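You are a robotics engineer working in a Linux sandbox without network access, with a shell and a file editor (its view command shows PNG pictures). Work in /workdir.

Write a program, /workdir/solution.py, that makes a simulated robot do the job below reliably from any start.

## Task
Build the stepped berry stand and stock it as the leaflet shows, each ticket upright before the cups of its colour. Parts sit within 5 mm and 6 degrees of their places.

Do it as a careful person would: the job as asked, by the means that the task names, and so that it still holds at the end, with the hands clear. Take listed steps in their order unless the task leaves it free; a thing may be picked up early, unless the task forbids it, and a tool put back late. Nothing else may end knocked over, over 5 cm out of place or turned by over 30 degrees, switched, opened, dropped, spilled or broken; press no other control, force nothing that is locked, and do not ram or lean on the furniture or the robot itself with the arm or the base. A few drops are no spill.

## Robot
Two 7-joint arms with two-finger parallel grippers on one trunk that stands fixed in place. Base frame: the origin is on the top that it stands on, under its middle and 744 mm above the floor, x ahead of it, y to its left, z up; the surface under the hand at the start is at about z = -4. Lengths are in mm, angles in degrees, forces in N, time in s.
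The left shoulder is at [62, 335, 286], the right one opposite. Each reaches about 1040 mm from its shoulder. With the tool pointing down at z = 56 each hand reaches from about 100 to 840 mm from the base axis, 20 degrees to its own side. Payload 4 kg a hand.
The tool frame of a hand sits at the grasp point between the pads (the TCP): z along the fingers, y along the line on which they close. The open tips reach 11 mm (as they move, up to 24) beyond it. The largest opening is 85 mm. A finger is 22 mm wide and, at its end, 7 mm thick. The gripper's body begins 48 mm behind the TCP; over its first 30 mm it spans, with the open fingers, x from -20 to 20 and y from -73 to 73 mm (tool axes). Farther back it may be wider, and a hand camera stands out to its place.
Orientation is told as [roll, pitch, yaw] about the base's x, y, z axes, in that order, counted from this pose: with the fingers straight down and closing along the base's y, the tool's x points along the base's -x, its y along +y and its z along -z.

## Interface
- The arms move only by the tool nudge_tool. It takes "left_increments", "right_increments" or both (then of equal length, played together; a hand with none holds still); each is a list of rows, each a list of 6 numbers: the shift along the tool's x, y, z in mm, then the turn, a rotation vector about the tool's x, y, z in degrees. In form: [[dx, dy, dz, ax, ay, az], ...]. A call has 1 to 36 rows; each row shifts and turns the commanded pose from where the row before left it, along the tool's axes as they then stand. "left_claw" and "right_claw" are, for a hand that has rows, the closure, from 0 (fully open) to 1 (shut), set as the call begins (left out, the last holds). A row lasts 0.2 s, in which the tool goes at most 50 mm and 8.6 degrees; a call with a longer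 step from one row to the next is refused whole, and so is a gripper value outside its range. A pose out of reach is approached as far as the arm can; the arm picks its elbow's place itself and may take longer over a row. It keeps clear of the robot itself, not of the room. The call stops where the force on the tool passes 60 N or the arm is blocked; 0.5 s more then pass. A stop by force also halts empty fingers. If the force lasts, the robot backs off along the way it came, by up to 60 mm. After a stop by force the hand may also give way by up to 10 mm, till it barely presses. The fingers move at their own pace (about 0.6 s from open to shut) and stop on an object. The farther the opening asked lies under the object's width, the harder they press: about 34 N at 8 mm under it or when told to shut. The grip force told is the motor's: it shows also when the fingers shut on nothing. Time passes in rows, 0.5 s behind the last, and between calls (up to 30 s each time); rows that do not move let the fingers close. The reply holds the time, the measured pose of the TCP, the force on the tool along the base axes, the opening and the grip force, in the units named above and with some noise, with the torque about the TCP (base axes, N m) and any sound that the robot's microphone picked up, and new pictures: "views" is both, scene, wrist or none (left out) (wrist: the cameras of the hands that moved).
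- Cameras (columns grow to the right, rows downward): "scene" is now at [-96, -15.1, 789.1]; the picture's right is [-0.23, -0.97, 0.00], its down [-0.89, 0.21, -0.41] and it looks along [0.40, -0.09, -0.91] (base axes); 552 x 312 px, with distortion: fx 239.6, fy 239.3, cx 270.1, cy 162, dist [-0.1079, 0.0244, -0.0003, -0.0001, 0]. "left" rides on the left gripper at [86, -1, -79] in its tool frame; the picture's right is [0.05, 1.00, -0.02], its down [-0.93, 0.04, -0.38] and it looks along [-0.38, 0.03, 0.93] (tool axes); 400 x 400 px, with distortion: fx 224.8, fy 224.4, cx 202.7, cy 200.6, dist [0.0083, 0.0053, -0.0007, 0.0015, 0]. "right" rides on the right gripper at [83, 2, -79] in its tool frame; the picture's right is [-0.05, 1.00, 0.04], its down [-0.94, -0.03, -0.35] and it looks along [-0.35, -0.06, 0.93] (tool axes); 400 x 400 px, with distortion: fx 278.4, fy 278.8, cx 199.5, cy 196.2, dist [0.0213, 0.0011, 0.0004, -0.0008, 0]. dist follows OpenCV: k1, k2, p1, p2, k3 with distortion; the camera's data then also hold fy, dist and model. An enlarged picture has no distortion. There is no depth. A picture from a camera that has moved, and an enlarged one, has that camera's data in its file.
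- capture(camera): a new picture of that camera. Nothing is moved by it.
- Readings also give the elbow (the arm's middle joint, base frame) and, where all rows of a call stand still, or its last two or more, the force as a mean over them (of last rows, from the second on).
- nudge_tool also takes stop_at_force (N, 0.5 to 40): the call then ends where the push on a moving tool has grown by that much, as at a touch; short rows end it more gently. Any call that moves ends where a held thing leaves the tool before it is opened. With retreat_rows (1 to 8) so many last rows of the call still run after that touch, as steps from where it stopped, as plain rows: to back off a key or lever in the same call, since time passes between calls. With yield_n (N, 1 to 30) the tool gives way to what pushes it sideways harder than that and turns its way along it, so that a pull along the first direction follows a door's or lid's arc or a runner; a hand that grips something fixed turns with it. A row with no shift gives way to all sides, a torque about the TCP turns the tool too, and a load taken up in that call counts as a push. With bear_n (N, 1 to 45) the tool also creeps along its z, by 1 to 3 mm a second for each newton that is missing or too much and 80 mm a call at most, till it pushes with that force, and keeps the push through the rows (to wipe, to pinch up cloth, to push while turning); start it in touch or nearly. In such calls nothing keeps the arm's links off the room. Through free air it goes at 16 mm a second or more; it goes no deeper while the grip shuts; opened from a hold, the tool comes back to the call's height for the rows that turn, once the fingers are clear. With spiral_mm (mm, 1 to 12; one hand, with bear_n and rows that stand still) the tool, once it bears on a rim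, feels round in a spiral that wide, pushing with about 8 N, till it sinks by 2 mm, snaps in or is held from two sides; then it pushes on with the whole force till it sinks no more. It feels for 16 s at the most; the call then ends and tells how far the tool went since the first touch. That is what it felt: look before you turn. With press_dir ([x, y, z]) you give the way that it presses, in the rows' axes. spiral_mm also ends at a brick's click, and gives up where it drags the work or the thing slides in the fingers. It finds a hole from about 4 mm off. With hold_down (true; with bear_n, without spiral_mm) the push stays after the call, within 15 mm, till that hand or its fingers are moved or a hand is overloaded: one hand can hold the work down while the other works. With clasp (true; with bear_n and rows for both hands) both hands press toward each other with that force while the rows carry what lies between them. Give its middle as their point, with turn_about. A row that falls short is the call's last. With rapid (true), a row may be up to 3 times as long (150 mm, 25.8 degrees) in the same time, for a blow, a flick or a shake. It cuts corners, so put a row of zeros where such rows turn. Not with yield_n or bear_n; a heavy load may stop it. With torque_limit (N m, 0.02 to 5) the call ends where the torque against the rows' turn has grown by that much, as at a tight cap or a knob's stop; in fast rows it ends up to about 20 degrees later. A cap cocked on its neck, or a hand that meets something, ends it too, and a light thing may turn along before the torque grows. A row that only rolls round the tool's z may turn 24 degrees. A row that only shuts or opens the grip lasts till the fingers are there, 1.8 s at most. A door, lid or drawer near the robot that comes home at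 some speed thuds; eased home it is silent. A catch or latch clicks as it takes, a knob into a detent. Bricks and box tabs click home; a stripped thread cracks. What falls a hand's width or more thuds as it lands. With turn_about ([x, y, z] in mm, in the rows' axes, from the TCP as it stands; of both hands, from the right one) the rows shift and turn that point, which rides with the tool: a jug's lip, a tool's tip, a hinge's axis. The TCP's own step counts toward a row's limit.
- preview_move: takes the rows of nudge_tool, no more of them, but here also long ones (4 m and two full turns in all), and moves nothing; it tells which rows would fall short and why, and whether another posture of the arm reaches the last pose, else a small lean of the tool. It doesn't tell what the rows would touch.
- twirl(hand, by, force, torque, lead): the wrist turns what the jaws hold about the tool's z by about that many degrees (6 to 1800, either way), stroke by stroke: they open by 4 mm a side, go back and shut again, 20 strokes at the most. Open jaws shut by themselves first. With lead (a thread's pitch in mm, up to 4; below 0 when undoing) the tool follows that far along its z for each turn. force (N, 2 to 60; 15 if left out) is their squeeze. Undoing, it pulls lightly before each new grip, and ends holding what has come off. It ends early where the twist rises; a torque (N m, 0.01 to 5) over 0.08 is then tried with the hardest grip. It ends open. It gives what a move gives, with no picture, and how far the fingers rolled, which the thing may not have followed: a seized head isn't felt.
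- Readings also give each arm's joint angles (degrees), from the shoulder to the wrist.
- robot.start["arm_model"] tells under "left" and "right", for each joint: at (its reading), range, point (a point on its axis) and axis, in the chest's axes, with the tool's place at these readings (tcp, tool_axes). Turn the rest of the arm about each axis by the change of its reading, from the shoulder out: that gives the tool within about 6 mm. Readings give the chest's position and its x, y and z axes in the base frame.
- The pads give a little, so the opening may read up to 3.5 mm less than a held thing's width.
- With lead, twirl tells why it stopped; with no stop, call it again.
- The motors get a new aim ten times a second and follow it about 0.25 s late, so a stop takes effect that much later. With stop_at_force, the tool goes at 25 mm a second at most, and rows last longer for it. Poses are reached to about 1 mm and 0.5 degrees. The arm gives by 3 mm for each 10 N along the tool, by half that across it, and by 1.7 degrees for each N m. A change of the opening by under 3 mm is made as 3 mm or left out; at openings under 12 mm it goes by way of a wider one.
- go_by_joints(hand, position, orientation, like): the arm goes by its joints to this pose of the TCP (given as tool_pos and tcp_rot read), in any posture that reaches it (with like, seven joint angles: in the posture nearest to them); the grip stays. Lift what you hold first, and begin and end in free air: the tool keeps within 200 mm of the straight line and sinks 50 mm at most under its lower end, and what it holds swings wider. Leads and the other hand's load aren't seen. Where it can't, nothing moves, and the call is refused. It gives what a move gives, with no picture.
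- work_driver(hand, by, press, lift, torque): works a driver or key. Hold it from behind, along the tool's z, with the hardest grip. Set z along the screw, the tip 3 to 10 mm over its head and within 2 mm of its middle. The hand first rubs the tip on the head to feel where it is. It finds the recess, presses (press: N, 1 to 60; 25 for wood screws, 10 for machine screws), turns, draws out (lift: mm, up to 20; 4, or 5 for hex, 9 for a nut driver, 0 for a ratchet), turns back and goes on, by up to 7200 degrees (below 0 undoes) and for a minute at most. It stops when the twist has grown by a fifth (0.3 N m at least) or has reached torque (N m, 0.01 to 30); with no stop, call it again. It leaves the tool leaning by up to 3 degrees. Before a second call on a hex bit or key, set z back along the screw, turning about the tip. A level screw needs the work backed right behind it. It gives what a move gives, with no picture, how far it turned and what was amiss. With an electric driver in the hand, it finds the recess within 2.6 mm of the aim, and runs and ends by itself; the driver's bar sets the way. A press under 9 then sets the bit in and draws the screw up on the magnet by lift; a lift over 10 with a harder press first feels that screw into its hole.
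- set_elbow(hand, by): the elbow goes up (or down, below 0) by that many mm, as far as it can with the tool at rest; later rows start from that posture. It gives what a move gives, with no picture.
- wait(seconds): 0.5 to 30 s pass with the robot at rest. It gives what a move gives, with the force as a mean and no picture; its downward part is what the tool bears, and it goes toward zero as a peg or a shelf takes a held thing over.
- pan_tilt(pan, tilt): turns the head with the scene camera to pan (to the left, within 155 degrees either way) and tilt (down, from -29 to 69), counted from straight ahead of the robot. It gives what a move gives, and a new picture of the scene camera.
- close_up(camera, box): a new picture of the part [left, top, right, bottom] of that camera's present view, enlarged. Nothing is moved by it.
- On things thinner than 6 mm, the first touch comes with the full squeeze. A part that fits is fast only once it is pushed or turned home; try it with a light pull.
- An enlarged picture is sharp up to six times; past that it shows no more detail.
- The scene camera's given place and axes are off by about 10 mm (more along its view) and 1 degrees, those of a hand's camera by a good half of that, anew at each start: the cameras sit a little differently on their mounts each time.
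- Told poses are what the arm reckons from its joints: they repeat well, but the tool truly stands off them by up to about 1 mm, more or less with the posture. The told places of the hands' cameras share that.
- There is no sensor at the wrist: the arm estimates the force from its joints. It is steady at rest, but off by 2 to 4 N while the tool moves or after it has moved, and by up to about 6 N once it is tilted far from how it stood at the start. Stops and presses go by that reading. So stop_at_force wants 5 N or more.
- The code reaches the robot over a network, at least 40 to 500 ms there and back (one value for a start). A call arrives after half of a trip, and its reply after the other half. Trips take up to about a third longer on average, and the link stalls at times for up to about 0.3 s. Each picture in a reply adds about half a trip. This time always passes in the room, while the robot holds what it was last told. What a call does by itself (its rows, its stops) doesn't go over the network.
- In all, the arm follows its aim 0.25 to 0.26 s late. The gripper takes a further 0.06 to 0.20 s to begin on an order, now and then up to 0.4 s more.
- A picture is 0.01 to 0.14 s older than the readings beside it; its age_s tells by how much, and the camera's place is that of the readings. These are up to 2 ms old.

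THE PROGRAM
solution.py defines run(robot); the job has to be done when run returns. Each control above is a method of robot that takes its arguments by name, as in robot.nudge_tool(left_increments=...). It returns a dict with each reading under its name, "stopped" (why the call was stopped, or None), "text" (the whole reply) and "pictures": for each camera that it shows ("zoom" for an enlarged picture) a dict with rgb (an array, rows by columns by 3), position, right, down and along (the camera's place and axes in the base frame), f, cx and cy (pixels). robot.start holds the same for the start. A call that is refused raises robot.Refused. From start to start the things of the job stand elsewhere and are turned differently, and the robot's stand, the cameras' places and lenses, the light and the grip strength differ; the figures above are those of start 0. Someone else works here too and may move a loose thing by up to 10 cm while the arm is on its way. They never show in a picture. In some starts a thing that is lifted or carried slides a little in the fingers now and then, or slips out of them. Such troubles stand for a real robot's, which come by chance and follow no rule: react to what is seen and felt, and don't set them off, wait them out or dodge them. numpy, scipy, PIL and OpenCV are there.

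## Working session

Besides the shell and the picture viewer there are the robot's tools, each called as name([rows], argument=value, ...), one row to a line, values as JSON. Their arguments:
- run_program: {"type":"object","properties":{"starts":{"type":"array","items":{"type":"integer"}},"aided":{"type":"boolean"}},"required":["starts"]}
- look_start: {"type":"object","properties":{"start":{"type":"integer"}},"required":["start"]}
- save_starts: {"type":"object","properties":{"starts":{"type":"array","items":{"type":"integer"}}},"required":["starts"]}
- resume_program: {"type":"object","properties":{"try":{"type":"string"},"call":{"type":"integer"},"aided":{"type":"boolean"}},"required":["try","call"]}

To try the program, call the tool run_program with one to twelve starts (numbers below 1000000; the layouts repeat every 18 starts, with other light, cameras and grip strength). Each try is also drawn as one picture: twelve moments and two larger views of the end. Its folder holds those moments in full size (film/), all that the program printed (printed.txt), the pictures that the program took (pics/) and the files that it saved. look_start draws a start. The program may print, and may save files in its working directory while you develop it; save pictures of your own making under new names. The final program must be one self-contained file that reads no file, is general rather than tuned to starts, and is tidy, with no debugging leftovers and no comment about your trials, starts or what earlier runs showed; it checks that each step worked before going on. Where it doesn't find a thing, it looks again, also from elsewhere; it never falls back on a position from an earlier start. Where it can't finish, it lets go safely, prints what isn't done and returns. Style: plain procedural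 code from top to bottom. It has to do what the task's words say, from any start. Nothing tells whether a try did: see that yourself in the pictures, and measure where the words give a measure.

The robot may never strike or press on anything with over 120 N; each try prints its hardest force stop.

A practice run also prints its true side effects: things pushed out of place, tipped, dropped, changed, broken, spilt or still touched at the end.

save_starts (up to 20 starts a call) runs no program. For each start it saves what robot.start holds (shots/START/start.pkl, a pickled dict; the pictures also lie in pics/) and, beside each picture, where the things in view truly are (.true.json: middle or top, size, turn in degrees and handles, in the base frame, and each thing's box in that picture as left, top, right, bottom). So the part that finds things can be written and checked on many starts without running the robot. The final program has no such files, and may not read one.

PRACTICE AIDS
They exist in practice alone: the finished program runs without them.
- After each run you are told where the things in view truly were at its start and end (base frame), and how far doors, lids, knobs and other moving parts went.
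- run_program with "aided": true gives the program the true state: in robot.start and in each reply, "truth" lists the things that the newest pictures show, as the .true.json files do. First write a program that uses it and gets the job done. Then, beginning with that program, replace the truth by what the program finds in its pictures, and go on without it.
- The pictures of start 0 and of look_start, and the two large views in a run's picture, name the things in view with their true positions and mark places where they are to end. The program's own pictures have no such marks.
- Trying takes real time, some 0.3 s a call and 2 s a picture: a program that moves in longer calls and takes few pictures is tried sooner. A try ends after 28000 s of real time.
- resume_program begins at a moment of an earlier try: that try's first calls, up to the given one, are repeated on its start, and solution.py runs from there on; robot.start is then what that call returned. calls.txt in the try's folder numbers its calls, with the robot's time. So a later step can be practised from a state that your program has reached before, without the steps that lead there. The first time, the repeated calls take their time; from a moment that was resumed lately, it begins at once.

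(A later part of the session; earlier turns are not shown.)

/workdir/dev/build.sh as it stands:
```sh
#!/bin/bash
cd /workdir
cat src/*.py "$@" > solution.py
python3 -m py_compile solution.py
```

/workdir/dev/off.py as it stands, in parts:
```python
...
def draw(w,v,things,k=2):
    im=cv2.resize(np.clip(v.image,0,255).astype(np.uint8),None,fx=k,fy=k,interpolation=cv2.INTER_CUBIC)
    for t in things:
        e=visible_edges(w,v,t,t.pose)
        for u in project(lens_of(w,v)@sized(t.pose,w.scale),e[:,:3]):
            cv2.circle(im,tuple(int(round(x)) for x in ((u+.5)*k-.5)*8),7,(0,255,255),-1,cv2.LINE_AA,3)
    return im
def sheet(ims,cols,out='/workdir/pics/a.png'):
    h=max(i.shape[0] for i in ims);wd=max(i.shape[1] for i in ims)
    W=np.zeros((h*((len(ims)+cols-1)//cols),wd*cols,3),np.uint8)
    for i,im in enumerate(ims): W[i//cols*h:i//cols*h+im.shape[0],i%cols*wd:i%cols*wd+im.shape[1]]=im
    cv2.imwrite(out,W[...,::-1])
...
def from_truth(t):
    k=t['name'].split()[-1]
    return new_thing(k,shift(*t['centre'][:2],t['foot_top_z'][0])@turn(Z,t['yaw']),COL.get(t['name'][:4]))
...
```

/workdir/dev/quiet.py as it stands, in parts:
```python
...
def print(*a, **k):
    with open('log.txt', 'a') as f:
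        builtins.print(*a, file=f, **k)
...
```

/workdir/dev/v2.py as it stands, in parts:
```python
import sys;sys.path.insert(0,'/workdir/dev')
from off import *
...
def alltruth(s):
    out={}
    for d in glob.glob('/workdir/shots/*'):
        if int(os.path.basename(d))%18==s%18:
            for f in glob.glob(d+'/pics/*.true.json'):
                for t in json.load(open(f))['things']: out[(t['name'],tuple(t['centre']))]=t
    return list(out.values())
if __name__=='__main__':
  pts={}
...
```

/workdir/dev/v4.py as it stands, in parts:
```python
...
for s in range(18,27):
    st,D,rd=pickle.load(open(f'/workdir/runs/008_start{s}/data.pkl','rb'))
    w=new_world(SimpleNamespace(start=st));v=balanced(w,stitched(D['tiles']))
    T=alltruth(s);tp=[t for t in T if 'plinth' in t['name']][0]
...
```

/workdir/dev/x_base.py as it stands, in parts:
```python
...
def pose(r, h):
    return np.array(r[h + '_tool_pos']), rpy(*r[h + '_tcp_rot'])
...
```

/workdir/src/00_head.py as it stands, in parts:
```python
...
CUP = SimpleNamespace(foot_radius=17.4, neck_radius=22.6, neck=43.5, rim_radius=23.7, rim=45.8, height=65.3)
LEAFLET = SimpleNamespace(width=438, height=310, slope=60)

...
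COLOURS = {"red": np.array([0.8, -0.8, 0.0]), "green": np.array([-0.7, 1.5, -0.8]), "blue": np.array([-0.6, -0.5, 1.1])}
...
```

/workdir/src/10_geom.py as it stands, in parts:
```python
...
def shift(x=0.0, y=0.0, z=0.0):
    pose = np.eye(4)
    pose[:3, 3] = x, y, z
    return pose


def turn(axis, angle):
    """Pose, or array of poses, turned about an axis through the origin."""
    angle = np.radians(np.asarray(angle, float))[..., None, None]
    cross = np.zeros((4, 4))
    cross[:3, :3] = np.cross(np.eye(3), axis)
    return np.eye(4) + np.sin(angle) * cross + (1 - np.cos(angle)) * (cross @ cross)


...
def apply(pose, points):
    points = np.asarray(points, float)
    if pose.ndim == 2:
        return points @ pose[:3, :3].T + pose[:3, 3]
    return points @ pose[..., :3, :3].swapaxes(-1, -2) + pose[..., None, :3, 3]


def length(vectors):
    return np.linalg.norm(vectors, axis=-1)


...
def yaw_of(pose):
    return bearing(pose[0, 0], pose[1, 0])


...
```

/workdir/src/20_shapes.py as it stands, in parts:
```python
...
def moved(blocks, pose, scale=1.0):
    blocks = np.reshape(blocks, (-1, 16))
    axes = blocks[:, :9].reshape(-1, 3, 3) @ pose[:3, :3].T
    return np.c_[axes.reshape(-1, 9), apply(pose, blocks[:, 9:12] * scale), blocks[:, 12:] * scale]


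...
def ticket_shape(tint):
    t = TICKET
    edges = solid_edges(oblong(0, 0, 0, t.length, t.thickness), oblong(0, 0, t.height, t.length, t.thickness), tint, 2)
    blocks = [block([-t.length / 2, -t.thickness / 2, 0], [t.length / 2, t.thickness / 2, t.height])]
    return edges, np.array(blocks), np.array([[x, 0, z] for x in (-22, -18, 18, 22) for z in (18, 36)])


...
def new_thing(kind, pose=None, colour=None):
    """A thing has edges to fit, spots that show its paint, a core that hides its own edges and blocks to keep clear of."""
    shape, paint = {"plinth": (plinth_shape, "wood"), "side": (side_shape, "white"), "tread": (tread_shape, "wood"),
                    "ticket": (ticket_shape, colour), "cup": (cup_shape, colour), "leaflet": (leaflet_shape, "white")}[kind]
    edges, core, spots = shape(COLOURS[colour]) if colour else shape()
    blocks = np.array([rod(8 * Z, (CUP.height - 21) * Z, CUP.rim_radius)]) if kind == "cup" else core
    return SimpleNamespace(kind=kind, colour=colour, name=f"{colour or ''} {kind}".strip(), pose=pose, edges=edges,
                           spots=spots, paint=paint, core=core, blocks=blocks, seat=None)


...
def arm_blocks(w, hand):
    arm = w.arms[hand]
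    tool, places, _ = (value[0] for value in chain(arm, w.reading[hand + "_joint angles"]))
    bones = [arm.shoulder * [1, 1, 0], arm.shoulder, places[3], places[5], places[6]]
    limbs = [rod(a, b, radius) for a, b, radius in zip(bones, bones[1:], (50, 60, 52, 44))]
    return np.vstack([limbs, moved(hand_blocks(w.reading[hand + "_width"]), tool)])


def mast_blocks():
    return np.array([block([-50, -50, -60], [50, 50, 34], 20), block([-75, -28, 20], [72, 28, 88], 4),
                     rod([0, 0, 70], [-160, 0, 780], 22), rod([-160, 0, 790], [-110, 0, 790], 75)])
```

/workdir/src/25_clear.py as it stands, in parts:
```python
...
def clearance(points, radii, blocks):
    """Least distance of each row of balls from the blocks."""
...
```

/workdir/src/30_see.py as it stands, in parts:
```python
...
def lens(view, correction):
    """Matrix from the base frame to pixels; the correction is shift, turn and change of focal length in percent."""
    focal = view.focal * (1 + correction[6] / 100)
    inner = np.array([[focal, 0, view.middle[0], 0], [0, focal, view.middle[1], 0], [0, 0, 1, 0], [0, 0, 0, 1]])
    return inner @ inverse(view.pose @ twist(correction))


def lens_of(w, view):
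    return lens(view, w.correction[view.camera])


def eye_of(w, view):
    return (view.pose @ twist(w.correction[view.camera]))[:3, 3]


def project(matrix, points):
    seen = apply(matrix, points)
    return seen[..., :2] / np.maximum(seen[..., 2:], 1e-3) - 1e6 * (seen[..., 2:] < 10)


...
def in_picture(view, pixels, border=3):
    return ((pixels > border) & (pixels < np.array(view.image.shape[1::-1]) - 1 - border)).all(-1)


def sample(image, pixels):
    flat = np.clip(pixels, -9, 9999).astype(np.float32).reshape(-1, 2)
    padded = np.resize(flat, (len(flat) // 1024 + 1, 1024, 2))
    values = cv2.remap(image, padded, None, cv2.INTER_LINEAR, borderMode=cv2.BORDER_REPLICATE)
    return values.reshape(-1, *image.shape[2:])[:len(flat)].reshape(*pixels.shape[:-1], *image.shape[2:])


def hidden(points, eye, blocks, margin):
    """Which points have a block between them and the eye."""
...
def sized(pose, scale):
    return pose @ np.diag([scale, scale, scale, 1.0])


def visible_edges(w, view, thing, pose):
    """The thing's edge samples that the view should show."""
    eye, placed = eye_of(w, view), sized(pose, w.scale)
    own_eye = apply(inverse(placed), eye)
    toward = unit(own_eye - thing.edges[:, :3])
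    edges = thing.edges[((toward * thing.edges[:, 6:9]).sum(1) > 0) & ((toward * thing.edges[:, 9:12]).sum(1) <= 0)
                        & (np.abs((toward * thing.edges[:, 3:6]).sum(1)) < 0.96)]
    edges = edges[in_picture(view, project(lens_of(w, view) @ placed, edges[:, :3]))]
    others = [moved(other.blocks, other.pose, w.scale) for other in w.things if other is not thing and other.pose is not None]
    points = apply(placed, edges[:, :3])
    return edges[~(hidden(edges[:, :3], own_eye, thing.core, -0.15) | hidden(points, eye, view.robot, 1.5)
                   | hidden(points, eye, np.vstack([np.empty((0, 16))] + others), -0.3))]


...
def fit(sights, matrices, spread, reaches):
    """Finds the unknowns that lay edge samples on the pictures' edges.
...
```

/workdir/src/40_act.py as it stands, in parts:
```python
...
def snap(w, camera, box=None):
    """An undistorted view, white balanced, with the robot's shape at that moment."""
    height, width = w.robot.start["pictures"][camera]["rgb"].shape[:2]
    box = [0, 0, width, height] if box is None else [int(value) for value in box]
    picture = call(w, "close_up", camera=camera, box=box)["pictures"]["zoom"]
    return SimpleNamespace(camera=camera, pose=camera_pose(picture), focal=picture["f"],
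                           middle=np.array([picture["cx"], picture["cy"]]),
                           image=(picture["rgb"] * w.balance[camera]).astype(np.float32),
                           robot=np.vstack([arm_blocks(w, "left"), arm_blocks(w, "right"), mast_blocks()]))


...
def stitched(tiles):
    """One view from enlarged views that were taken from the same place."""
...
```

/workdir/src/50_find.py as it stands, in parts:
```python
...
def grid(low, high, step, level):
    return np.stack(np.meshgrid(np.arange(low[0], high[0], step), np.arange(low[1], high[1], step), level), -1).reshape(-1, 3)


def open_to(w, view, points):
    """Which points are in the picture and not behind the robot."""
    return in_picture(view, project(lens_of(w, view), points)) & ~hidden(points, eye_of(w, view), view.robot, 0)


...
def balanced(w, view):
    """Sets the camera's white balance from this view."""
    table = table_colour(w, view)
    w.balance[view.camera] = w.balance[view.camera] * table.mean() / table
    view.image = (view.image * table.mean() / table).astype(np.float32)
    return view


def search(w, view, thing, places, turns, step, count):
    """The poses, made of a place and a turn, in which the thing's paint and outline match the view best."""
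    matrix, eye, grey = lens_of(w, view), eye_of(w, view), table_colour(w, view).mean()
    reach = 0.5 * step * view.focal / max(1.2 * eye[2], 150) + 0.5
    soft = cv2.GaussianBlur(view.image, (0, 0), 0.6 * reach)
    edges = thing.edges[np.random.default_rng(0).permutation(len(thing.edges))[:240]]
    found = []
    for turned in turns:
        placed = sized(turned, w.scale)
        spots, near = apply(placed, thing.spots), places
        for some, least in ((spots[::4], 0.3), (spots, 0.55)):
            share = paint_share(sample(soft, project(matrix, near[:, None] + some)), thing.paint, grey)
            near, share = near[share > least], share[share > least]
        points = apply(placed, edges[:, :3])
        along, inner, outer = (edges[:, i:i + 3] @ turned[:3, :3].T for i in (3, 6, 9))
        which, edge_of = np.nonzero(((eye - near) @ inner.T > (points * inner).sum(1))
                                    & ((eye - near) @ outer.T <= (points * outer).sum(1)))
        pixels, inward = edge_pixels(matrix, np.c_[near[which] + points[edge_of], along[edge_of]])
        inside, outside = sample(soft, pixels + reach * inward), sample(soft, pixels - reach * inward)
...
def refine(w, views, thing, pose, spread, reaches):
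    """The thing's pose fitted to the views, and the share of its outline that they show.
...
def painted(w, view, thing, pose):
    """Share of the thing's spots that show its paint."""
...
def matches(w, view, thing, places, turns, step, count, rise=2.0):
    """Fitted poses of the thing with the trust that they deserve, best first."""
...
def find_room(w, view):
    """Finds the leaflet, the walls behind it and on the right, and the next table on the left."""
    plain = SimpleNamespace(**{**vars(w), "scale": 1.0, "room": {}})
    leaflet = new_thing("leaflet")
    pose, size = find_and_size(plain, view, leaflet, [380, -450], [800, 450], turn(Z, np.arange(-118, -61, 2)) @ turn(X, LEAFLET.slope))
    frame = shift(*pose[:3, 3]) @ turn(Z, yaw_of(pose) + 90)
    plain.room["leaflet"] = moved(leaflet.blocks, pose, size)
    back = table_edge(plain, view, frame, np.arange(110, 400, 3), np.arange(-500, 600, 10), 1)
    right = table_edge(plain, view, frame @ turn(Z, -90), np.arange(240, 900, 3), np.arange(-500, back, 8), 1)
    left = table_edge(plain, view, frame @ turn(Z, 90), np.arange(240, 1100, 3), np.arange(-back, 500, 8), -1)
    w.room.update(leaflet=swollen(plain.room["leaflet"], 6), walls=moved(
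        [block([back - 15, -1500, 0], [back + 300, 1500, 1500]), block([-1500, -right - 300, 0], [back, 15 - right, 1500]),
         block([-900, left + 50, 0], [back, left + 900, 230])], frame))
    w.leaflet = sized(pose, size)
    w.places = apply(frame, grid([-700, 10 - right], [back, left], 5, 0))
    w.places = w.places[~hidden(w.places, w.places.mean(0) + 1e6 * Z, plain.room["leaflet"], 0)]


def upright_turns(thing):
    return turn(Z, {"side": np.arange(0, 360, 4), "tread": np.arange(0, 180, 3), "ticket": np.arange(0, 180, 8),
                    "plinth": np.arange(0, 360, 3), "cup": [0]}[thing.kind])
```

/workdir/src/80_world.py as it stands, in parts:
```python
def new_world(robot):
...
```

View /workdir/pics/a.png

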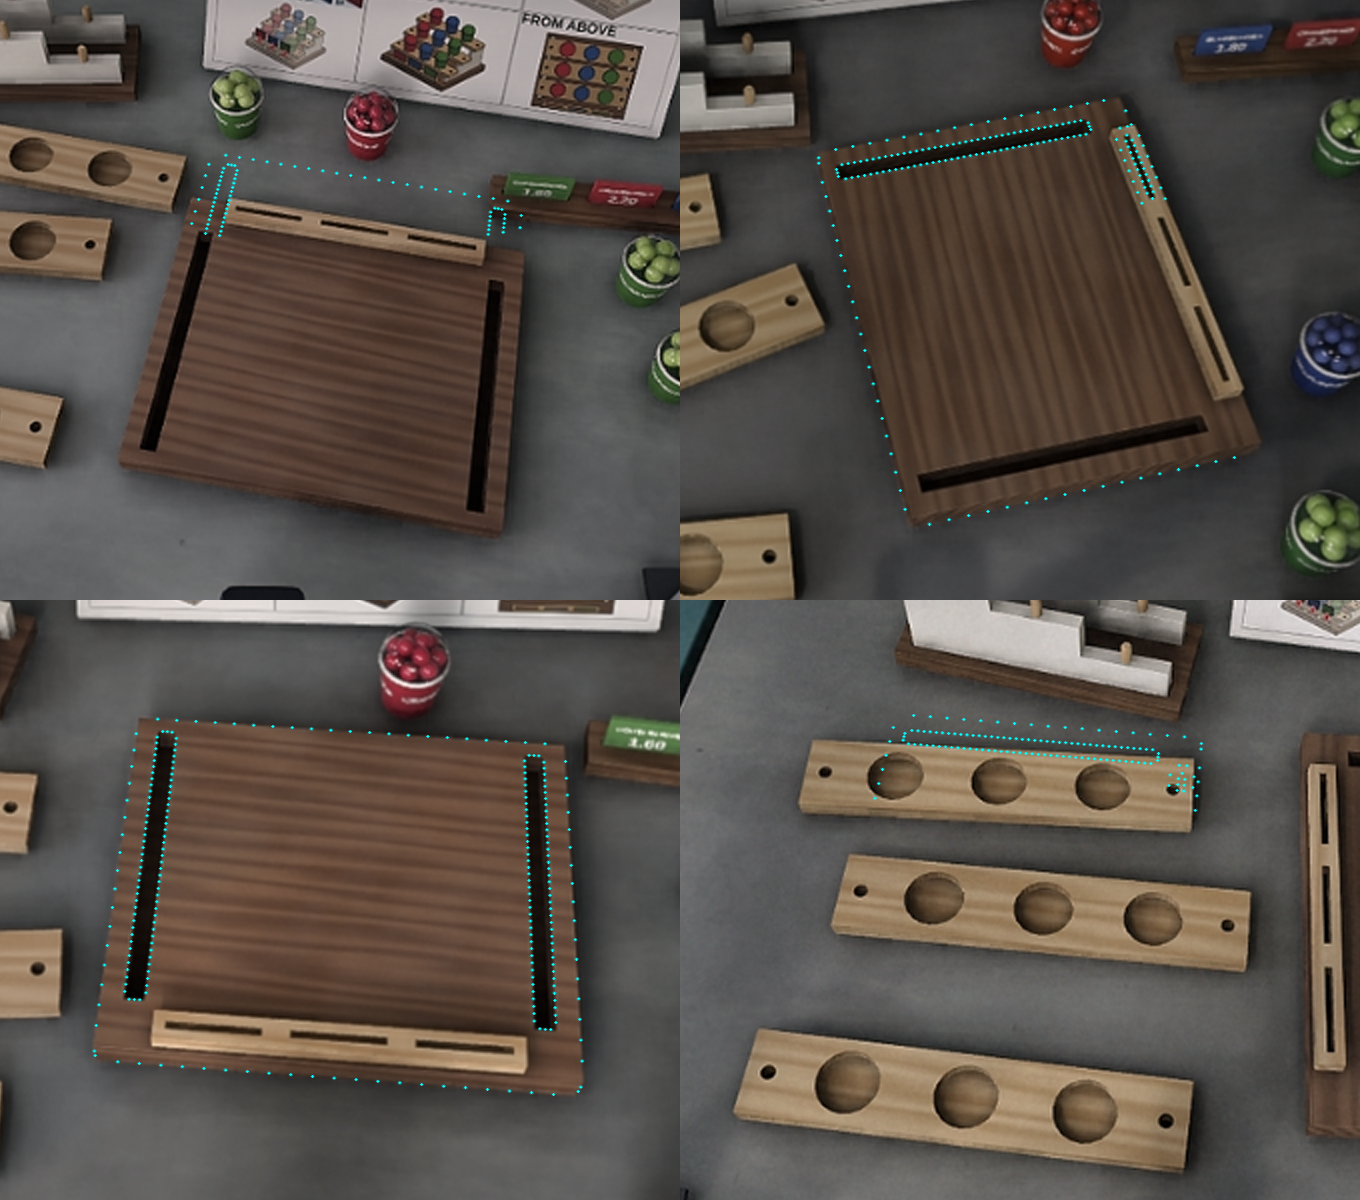

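```bash
cd /workdir && python3 - <<'E'
p='/workdir/src/40_act.py';s=open(p).read()
s=s.replace('arm_blocks(w, "right"), mast_blocks()]))','arm_blocks(w, "right"), mast_blocks()[:-1]]))')
open(p,'w').write(s)
p='/workdir/src/50_find.py';s=open(p).read()
s=s.replace('''((spots[::4], 0.3), (spots, 0.55)):''','''((spots[::4], 0.3), (spots, 0.74 if step > 8 else 0.55)):''')
s=s.replace('"plinth": np.arange(0, 360, 3)','"plinth": np.arange(0, 360, 4)')
open(p,'w').write(s)
E
sed -i "s/v=balanced(w,stitched(D\['tiles'\]))/v=stitched(D['tiles']);v.robot=v.robot[:-1];v=balanced(w,v)/" dev/v4.py; dev/build.sh; python3 dev/v4.py
```

```text
18 plinth [11.46  6.52] 0.0 1.004 3.2
  leaflet [ 559.61 -150.93] -11.2 1.029 [-700. -563.] [220. 652.] 2.4
   tread 3.5 0.98/3 0.97/2 0.95/3 0.66/76 0.61/76;   side 10.8 0.81/3 0.48/753 0.46/609 0.29/76;   red cup 0.4 0.46/15 0.30/10 0.17/231 0.00/13 0.00/19;   green cup 0.5 0.84/3 0.83/3 0.39/12 0.38/18 0.29/15;   blue cup 0.3 0.54/13 0.44/21 0.00/249 0.00/297 0.00/284;   red ticket 0.6 0.65/3 0.54/235 0.48/236;   green ticket 0.6 0.55/119 0.49/7 0.48/198;   blue ticket 0.7 0.67/3 0.40/165 0.37/128;
19 plinth [-0.44 12.12] -0.6 0.985 2.5
  leaflet [ 593.45 -122.15] 9.1 0.977 [-700. -578.] [205. 637.] 3.4
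   tread 3.2 1.00/2 0.99/3 0.98/3 0.77/70 0.67/68;   side 14.2 0.65/3 0.58/3 0.46/574 0.00/522;   red cup 0.6 0.81/2 0.44/12 0.41/12 0.26/25 0.18/25;   green cup 0.6 0.93/1 0.84/1 0.78/160 0.39/21 0.32/141;   blue cup 0.4 0.75/0 0.36/17 0.14/356 0.00/11 0.00/459;   red ticket 0.6 0.41/188 0.35/114 0.24/11;   green ticket 0.7 0.66/8466 0.45/8724 0.45/8563;   blue ticket 0.7 0.69/2 0.31/147 0.00/304;
20 plinth [0.3  1.42] -0.5 0.963 2.9
  leaflet [584.06 -96.85] -1.1 0.992 [-700. -578.] [200. 632.] 3.0
   tread 3.5 0.98/2 0.98/2 0.96/2 0.60/75 0.53/74;   side 11.5 0.68/2 0.63/3 0.40/39 0.35/317;   red cup 0.5 0.87/2 0.83/2 0.29/21 0.21/24 0.00/4;   green cup 0.6 0.88/1 0.85/1 0.77/2 0.32/22 0.19/16;   blue cup 0.4 0.89/3 0.78/2 0.17/25 0.00/487 0.00/454;   red ticket 0.6 0.59/10 0.45/241 0.42/109;   green ticket 0.6 0.66/8533 0.46/8645 0.38/8737;   blue ticket 0.8 0.70/3 0.25/85 0.13/184;
21 plinth [ 6.16 23.74] -1.1 0.984 3.4
  leaflet [ 550.81 -286.03] -7.6 0.95 [-700. -560.] [195. 655.] 2.3
   tread 3.9 1.00/11 0.99/14 0.97/13 0.56/93 0.51/92;   side 10.5 0.68/15 0.50/229 0.47/187 0.39/15;   red cup 0.5 0.95/12 0.40/8 0.20/109 0.00/18 0.00/40;   green cup 0.4 0.89/15 0.48/14 0.00/13 0.00/17 0.00/9;   blue cup 0.5 0.90/17 0.37/34 0.33/14 0.00/644 0.00/13;   red ticket 0.6 0.64/15 0.37/443 0.00/98;   green ticket 0.6 0.44/8669 0.00/8630 0.00/8792;   blue ticket 0.7 0.69/15 0.46/137 0.00/248;
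22 plinth [-24.04  -7.8 ] -0.5 1.005 3.7
  leaflet [571.17 -30.09] 8.2 0.996 [-700. -581.] [200. 629.] 5.0
   tread 5.0 0.96/16 0.96/16 0.75/15 0.69/82 0.68/76;   side 18.4 0.68/11 0.67/18 0.51/575 0.49/567;   red cup 0.6 0.89/9 0.42/20 0.41/11 0.37/19 0.30/9;   green cup 0.7 0.93/75 0.91/10 0.40/16 0.33/8 0.27/181;   blue cup 0.5 0.62/12 0.41/22 0.33/26 0.00/242 0.00/257;   red ticket 0.8 0.65/10 0.45/95 0.43/169;   green ticket 0.8 0.65/8498 0.43/8686 0.39/8703;   blue ticket 0.8 0.67/11 0.48/243 0.00/595;
23 plinth [-3.48 -6.61] -0.2 1.027 2.5
  leaflet [585.03  11.75] 11.2 1.03 [-700. -572.] [205. 643.] 4.5
   tread 3.3 1.00/3 1.00/3 0.90/4 0.69/69 0.53/67;   side 18.4 0.72/5 0.50/575 0.48/269 0.28/74;   red cup 0.7 0.85/2 0.57/9 0.55/16 0.46/22 0.39/12;   green cup 0.6 0.90/1 0.87/1 0.48/349 0.44/366 0.41/16;   blue cup 0.5 0.42/16 0.41/11 0.12/235 0.00/226 0.00/212;   red ticket 0.7 0.65/2 0.44/244 0.21/330;   green ticket 0.7 0.52/8670 0.47/8760 0.46/8463;   blue ticket 0.7 0.66/2 0.50/144 0.00/599;
24 plinth [3.47 4.54] -0.5 1.004 3.0
  leaflet [533.45  12.96] -2.8 0.997 [-700. -581.] [205. 629.] 4.4
   tread 3.2 0.97/1 0.97/1 0.76/72 0.72/72 0.54/73;   side 18.0 0.70/1 0.55/207 0.51/78 0.41/35;   red cup 0.6 0.86/2 0.77/2 0.77/1 0.44/21 0.35/21;   green cup 0.6 0.86/2 0.78/2 0.75/148 0.40/20 0.40/160;   blue cup 0.4 0.48/13 0.37/6 0.00/258 0.00/229 0.00/202;   red ticket 0.6 0.66/6 0.53/196 0.47/146;   green ticket 0.7 0.69/8599 0.42/8528 0.40/8655;   blue ticket 0.7 0.67/2 0.32/127 0.00/477;
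25 plinth [-9.7   0.03] -0.1 0.974 3.4
  leaflet [621.41 -84.59] -7.1 0.966 [-700. -587.] [180. 628.] 3.0
   tread 3.7 0.95/2 0.93/1 0.92/2 0.68/78 0.54/81;   side 14.0 0.68/2 0.52/9 0.41/21 0.36/47;   red cup 0.6 0.89/1 0.47/9 0.46/14 0.45/12 0.39/13;   green cup 0.5 0.73/175 0.65/1 0.31/13 0.10/164 0.00/0;   blue cup 0.6 0.84/3 0.79/1 0.52/5 0.26/28 0.20/24;   red ticket 0.7 0.65/1 0.46/103 0.44/179;   green ticket 0.6 0.67/8547 0.46/8684 0.00/8845;   blue ticket 1.0 0.66/9 0.46/161 0.43/171;
26 plinth [15.55  1.43] 1.4 1.029 2.1
  leaflet [597.64 -28.74] -9.1 0.986 [-700. -548.] [195. 667.] 3.0
   tread 2.8 0.96/1 0.96/1 0.92/1 0.61/69 0.53/68;   side 13.7 0.63/2 0.59/2 0.39/37 0.29/77;   red cup 0.6 0.90/1 0.83/1 0.76/1 0.59/21 0.41/17;   green cup 0.6 0.91/0 0.88/128 0.67/2 0.30/108 0.20/21;   blue cup 0.4 0.73/1 0.35/7 0.00/216 0.00/191 0.00/154;   red ticket 0.6 0.56/75 0.47/9 0.37/139;   green ticket 0.6 0.71/8542 0.48/8748 0.46/8867;   blue ticket 1.0 0.67/2 0.43/146 0.38/173;
```

```bash
cd /workdir && cat > dev/v5.py <<'E'
import sys,time;sys.path.insert(0,'/workdir/dev')
from off import *
from v2 import alltruth
def load(s):
    st,D,rd=pickle.load(open(f'/workdir/runs/008_start{s}/data.pkl','rb'))
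    w=new_world(SimpleNamespace(start=st));v=stitched(D['tiles']);v.robot=v.robot[:-1];v=balanced(w,v)
    T=alltruth(s);tp=[t for t in T if 'plinth' in t['name']][0]
    P=from_truth(tp);w.scale=tp['size'][0]/288;w.table=P.pose[2,3];w.things.append(P)
    for r in ([30,30,20,14,8,4],[3,2,2]):
        c=w.correction['scene'];e=visible_edges(w,v,P,P.pose)
        w.correction['scene']=c+fit([(v,e)],lambda x:[lens(v,c+x)@sized(P.pose,w.scale)],[12,12,18,1.2,1.2,1.2,.3],r)[0]
    return w,v,T,D
if __name__=='__main__':
  ims=[]
  for s in (18,19,23,24):
    w,v,T,D=load(s)
    for t in T:
        th=from_truth(t)
        if th.kind not in('cup','ticket') or not open_to(w,v,th.pose[None,:3,3])[0]: continue
        th.pose,sup=refine(w,[v],th,th.pose,[3,3,1,.1,.1,2],[4,3,2,2])
        u=project(lens_of(w,v),th.pose[:3,3]+30*Z).astype(int)*3
        im=draw(w,v,[th],3)[u[1]-100:u[1]+100,u[0]-100:u[0]+100].copy()
        cv2.putText(im,f'{s} {sup:.2f} {painted(w,v,th,th.pose):.1f}',(2,14),0,.5,(255,255,0));ims.append(im)
  sheet(ims,8)
E
python3 dev/v5.py
```

```text
(no output)
```

View /workdir/pics/a.png

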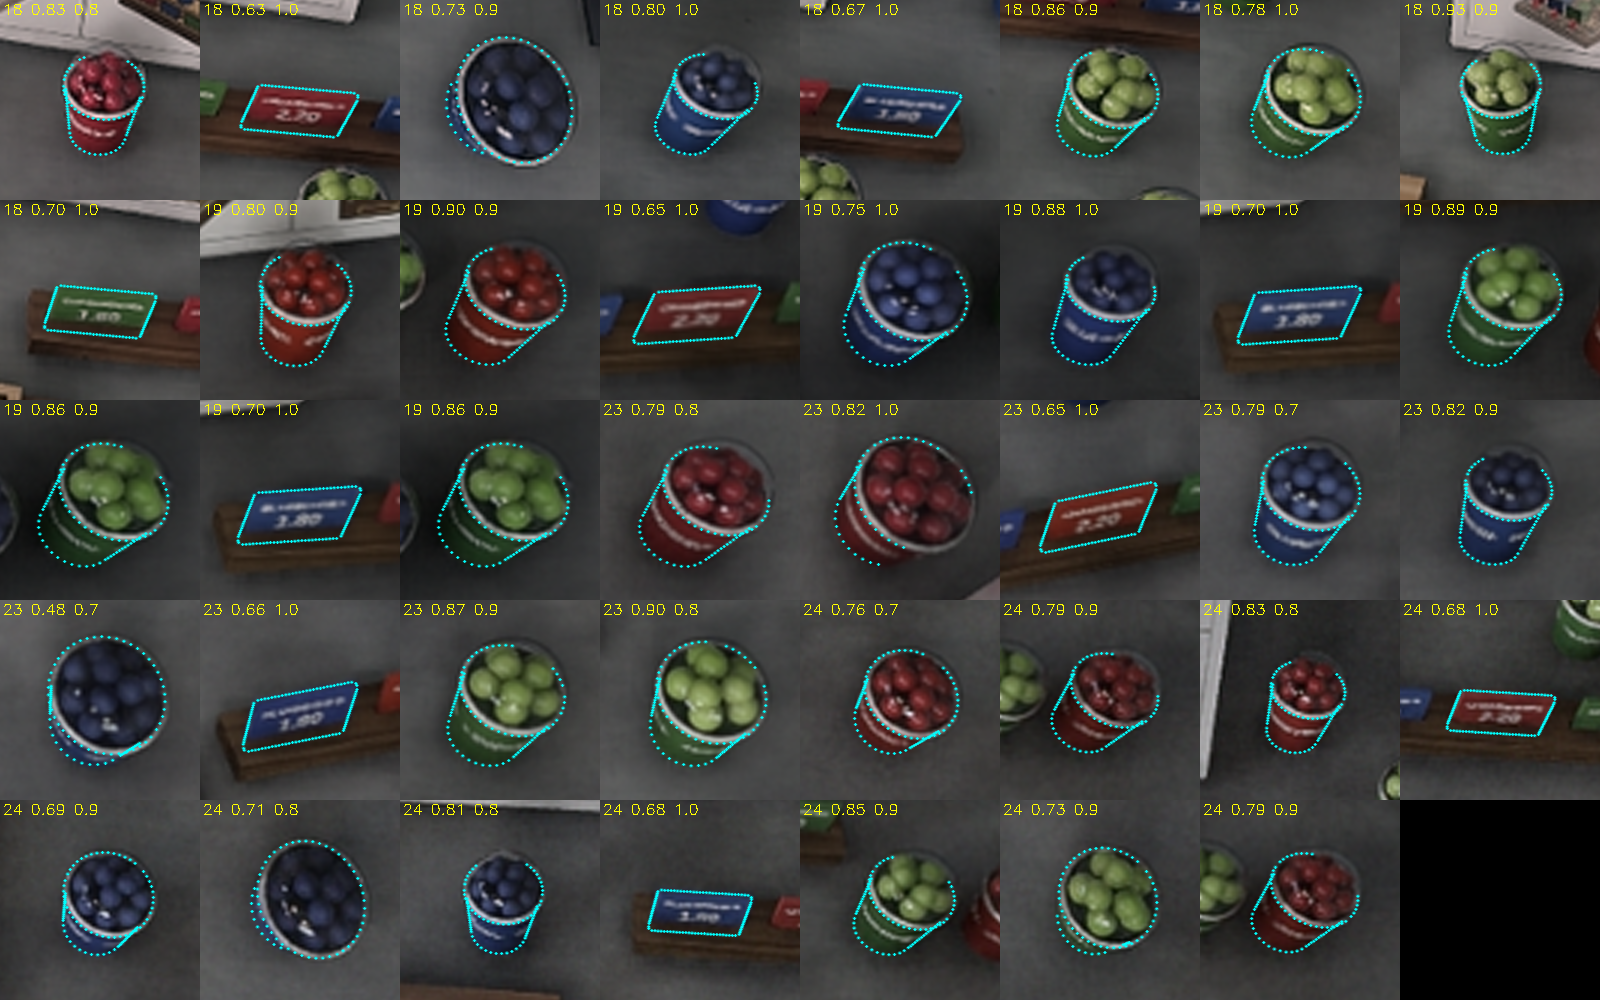

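```bash
cd /workdir && python3 - <<'E'
p='/workdir/src/50_find.py';s=open(p).read()
s=s.replace('''    edges = thing.edges[np.random.default_rng(0).permutation(len(thing.edges))[:240]]
''','''    edges = w.random.permutation(thing.edges[thing.edges[:, 2] >= thing.sunk])[:2000 if thing.kind == "cup" else 300]
''')
s=s[:s.index('    w.places = apply(frame')]
s+='''    w.top = SimpleNamespace(frame=frame, low=[-700, 10 - right], high=[back, left])


def free_places(w, view, step, around):
    """Points of the table that the view shows; around is a point and a radius, or None."""
    places = apply(w.top.frame, grid(w.top.low, w.top.high, step, 0)) * [1, 1, 0] + w.table * Z
    if around:
        places = places[length(places[:, :2] - around[0][:2]) < around[1]]
    places = places[in_picture(view, project(lens_of(w, view), places))]
    return places[~hidden(places, 1e6 * Z, w.room["leaflet"], 0)]


def overlaps(w, thing, pose):
    blocks = [moved(other.blocks, other.pose, w.scale) for other in w.things if other is not thing and other.pose is not None]
    return clearance(apply(sized(pose, w.scale), thing.spots)[None], 0.0, np.vstack(blocks))[0] < -2


def find_upright(w, view, thing, around=None):
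    """Looks for a loose thing that stands as it was laid out."""
    step, yaws, needed = {"side": (7, np.arange(0, 360, 6), 0.7), "tread": (7, np.arange(0, 180, 4), 0.84),
                          "ticket": (4, np.arange(0, 180, 9), 0.72), "cup": (3, [0], 0.64)}[thing.kind]
    places = free_places(w, view, step, around) + RACK.floor * Z * bool(thing.sunk)
    if step > 5:
        places = places[open_to(w, view, places)]
    for trust, pose in matches(w, view, thing, places, turn(Z, yaws), step, 4):
        if not overlaps(w, thing, pose):
            print(" ", thing.name, round(trust, 2), end="")  # DEV
            if trust > needed:
                thing.pose = pose
            break
    return thing.pose is not None


def find_missing(w, view):
    given_up = set()
    for thing in w.things:
        if thing.pose is None and thing.name not in given_up and not find_upright(w, view, thing):
            given_up.add(thing.name)
    return sorted(given_up)


'''
open(p,'w').write(s)
p='/workdir/src/20_shapes.py';s=open(p).read()
s=s.replace('seat=None)','seat=None, sunk=RACK.depth * (kind in ("side", "ticket")))')
s=s.replace('for z in (18, 36)','for z in (20, 36)')
open(p,'w').write(s)
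p='/workdir/src/30_see.py';s=open(p).read()
s=s.replace('''.sum(1)) < 0.96)]''','''.sum(1)) < 0.96) & (thing.edges[:, 2] >= thing.sunk)]''')
open(p,'w').write(s)
p='/workdir/src/00_head.py';s=open(p).read()
s=s.replace('LEAFLET =','RACK = SimpleNamespace(floor=4, depth=16)\nLEAFLET =')
open(p,'w').write(s)
E
dev/build.sh; cat > dev/v6.py <<'E'
import sys,time;sys.path.insert(0,'/workdir/dev')
from v5 import *
ims=[]
for s in range(18,27):
    w,v,T,D=load(s);find_room(w,v);t0=time.time()
    w.things+=[new_thing(k) for k in['tread']*3+['side']*2]+[new_thing(k,None,c) for k in['cup']*3+['ticket'] for c in COLOURS]
    print(s,end='');print('\n ',find_missing(w,v),round(time.time()-t0))
    print('  err',[round(min([length(from_truth(t).pose[:2,3]-th.pose[:2,3]) for t in T if from_truth(t).name==th.name]+[99])) for th in w.things if th.pose is not None])
    for k in ('side','ticket'):
        a=[t for t in w.things if t.kind==k and t.pose is not None]
        F=shift(*np.mean([t.pose[:3,3] for t in a],0))@turn(Z,yaw_of(a[0].pose))
        g=np.stack(np.meshgrid(np.arange(-150,150,.8),np.arange(70,-70,-.8),14),-1)[:,:,0]
        ims.append(np.clip(1.5*sample(v.image,project(lens_of(w,v)@sized(F,w.scale),g)),0,255).astype(np.uint8))
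sheet(ims,4)
E
python3 dev/v6.py
```

```text
18  tread 0.98  tread 0.98  tread 0.98  side 0.89  side 0.72  red cup 0.89  green cup 0.89  blue cup 0.86  red cup 0.0  green cup 0.83  blue cup 0.43  green cup 0.82  red ticket 1.0  green ticket 1.0  blue ticket 1.0
  ['blue cup', 'red cup'] 20
  err [0, 3, 3, 3, 3, 99, 2, 2, 5, 3, 3, 3, 2, 3]
19  tread 1.0  tread 1.0  tread 1.0  side 0.97  side 1.0  red cup 0.89  green cup 0.92  blue cup 0.86  red cup 0.82  green cup 0.84  blue cup 0.75  green cup 0.74  blue cup 0.0  red ticket 1.0  green ticket 1.0  blue ticket 1.0
  ['blue cup', 'red cup'] 22
  err [0, 3, 2, 2, 3, 3, 1, 1, 2, 2, 0, 0, 99, 2, 99, 1]
20  tread 0.98  tread 1.0  tread 1.0  side 0.99  side 0.99  red cup 0.87  green cup 0.88  blue cup 0.89  red cup 0.83  green cup 0.85  blue cup 0.49  red cup 0.0  green cup 0.78  red ticket 1.0  green ticket 1.0  blue ticket 1.0
  ['blue cup', 'red cup'] 21
  err [0, 2, 1, 1, 2, 3, 2, 1, 3, 2, 1, 2, 2, 99, 3]
21  tread 0.99  tread 1.0  tread 1.0  side 0.97  side 0.99  red cup 0.93  green cup 0.88  blue cup 0.91  red cup 0.0  green cup 0.0  red ticket 1.0  green ticket 0.74  blue ticket 1.0
  ['blue cup', 'green cup', 'red cup'] 20
  err [0, 2, 2, 2, 1, 2, 1, 1, 2, 2, 99, 2]
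22  tread 0.97  tread 0.97  tread 0.97  side 0.95  side 0.99  red cup 0.9  green cup 0.97  blue cup 0.92  red cup 0.9  green cup 0.94  blue cup 0.8  red cup 0.37  green cup 0.7  red ticket 1.0  green ticket 1.0  blue ticket 1.0
  ['blue cup', 'red cup'] 22
  err [0, 4, 4, 4, 4, 3, 2, 72, 3, 3, 3, 1, 3, 3, 99, 2]
23  tread 1.0  tread 1.0  tread 1.0  side 0.98  side 0.99  red cup 0.6  green cup 0.9  blue cup 0.82  green cup 0.85  blue cup 0.45  green cup 0.84  red ticket 1.0  green ticket 1.0  blue ticket 1.0
  ['blue cup', 'red cup'] 20
  err [0, 3, 2, 2, 4, 5, 1, 3, 2, 99, 2, 99, 2]
24  tread 0.97  tread 1.0  tread 1.0  side 0.93  side 0.91  red cup 0.85  green cup 0.85  blue cup 0.39  red cup 0.75  green cup 0.75  red cup 0.74  green cup 0.41  red ticket 1.0  green ticket 1.0  blue ticket 1.0
  ['blue cup', 'green cup'] 22
  err [0, 1, 2, 2, 1, 1, 2, 2, 2, 99, 2, 1, 99, 2]
25  tread 0.95  tread 1.0  tread 1.0  side 0.99  side 0.97  red cup 0.9  green cup 0.73  blue cup 0.84  red cup 0.48  green cup 0.56  blue cup 0.78  blue cup 0.53  red ticket 1.0  green ticket 1.0  blue ticket 1.0
  ['blue cup', 'green cup', 'red cup'] 23
  err [0, 1, 2, 2, 2, 1, 1, 99, 2, 2, 1, 99, 1]
26  tread 0.96  tread 0.96  tread 0.96  side 0.92  side 0.95  red cup 0.9  green cup 0.9  blue cup 0.47  red cup 0.84  green cup 0.88  red cup 0.76  green cup 0.53  red ticket 1.0  green ticket 1.0  blue ticket 1.0
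  ['blue cup', 'green cup'] 20
  err [0, 1, 1, 1, 1, 2, 1, 1, 1, 99, 1, 1, 99, 2]
```

View /workdir/pics/a.png

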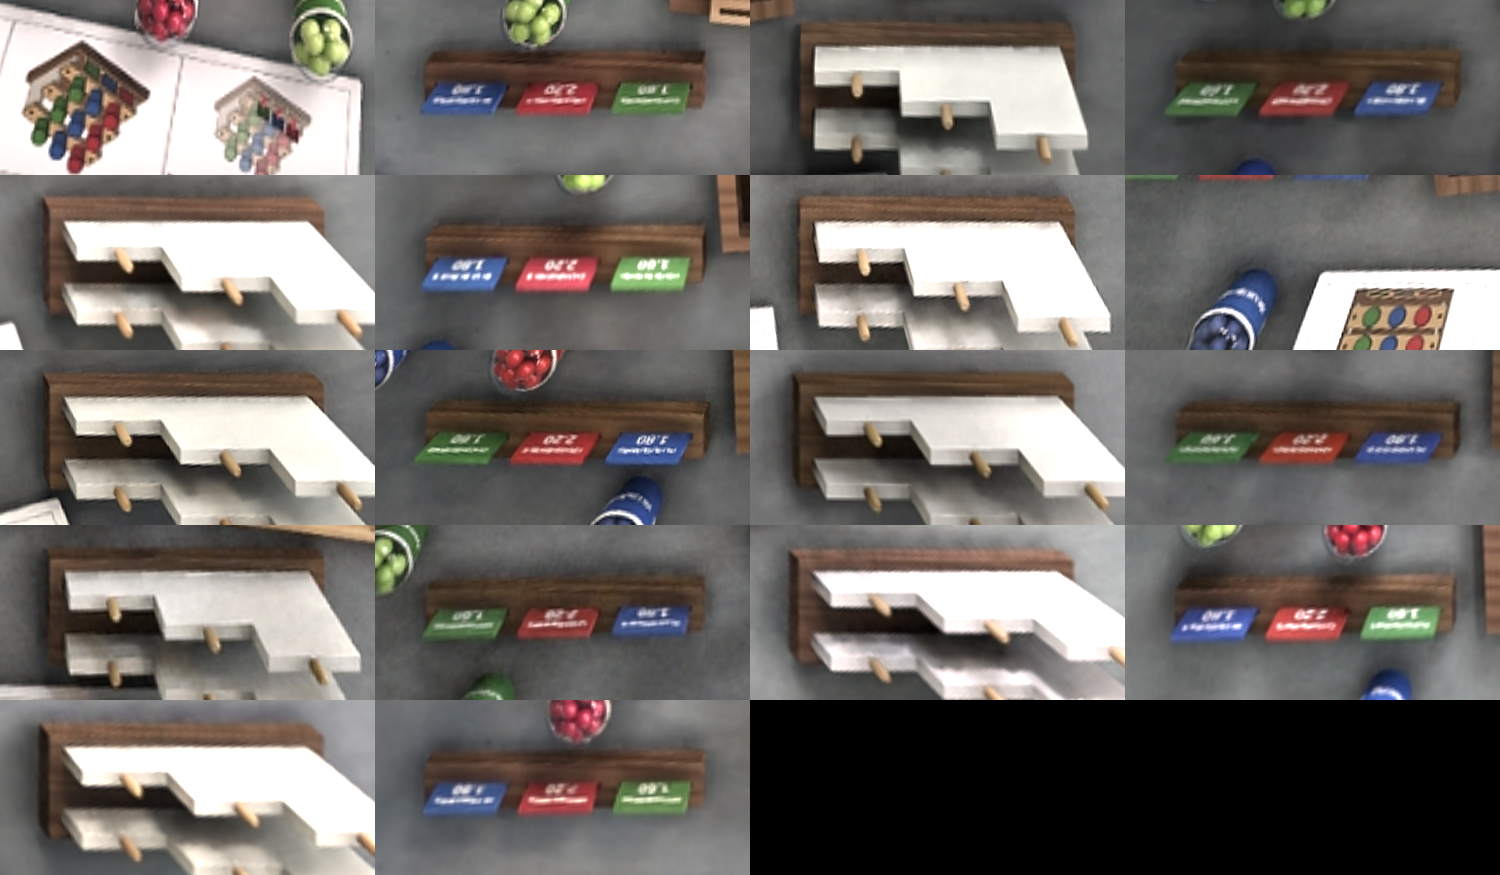

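```bash
cd /workdir && python3 - <<'E'
p='/workdir/src/50_find.py';s=open(p).read()
s=s.replace('''return places[~hidden(places, 1e6 * Z, w.room["leaflet"], 0)]''','''return places[~hidden(places, eye_of(w, view), w.room["leaflet"], -6)]''')
open(p,'w').write(s)
E
dev/build.sh; cat > dev/v7.py <<'E'
import sys,time;sys.path.insert(0,'/workdir/dev')
from v5 import *
ims=[]
for s,c in ((23,'red'),(24,'blue'),(26,'blue'),(25,'red')):
    w,v,T,D=load(s);find_room(w,v);th=new_thing('cup',None,c)
    for p in search(w,v,th,free_places(w,v,3,None),turn(Z,[0]),3,4):
      for k in (0,1):
        th.pose,sup=refine(w,[v],th,p,[3,3,2,.2,.2,5],[4,4,3,2,2]) if k else (p,0)
        u=project(lens_of(w,v),p[:3,3]+30*Z).astype(int)*3
        im=draw(w,v,[th],3)[u[1]-90:u[1]+90,u[0]-90:u[0]+90].copy()
        cv2.putText(im,f'{s} {sup:.2f} {painted(w,v,th,th.pose):.1f}',(2,14),0,.5,(255,255,0));ims.append(im)
sheet(ims,8)
E
python3 dev/v7.py
```

```text
(no output)
```

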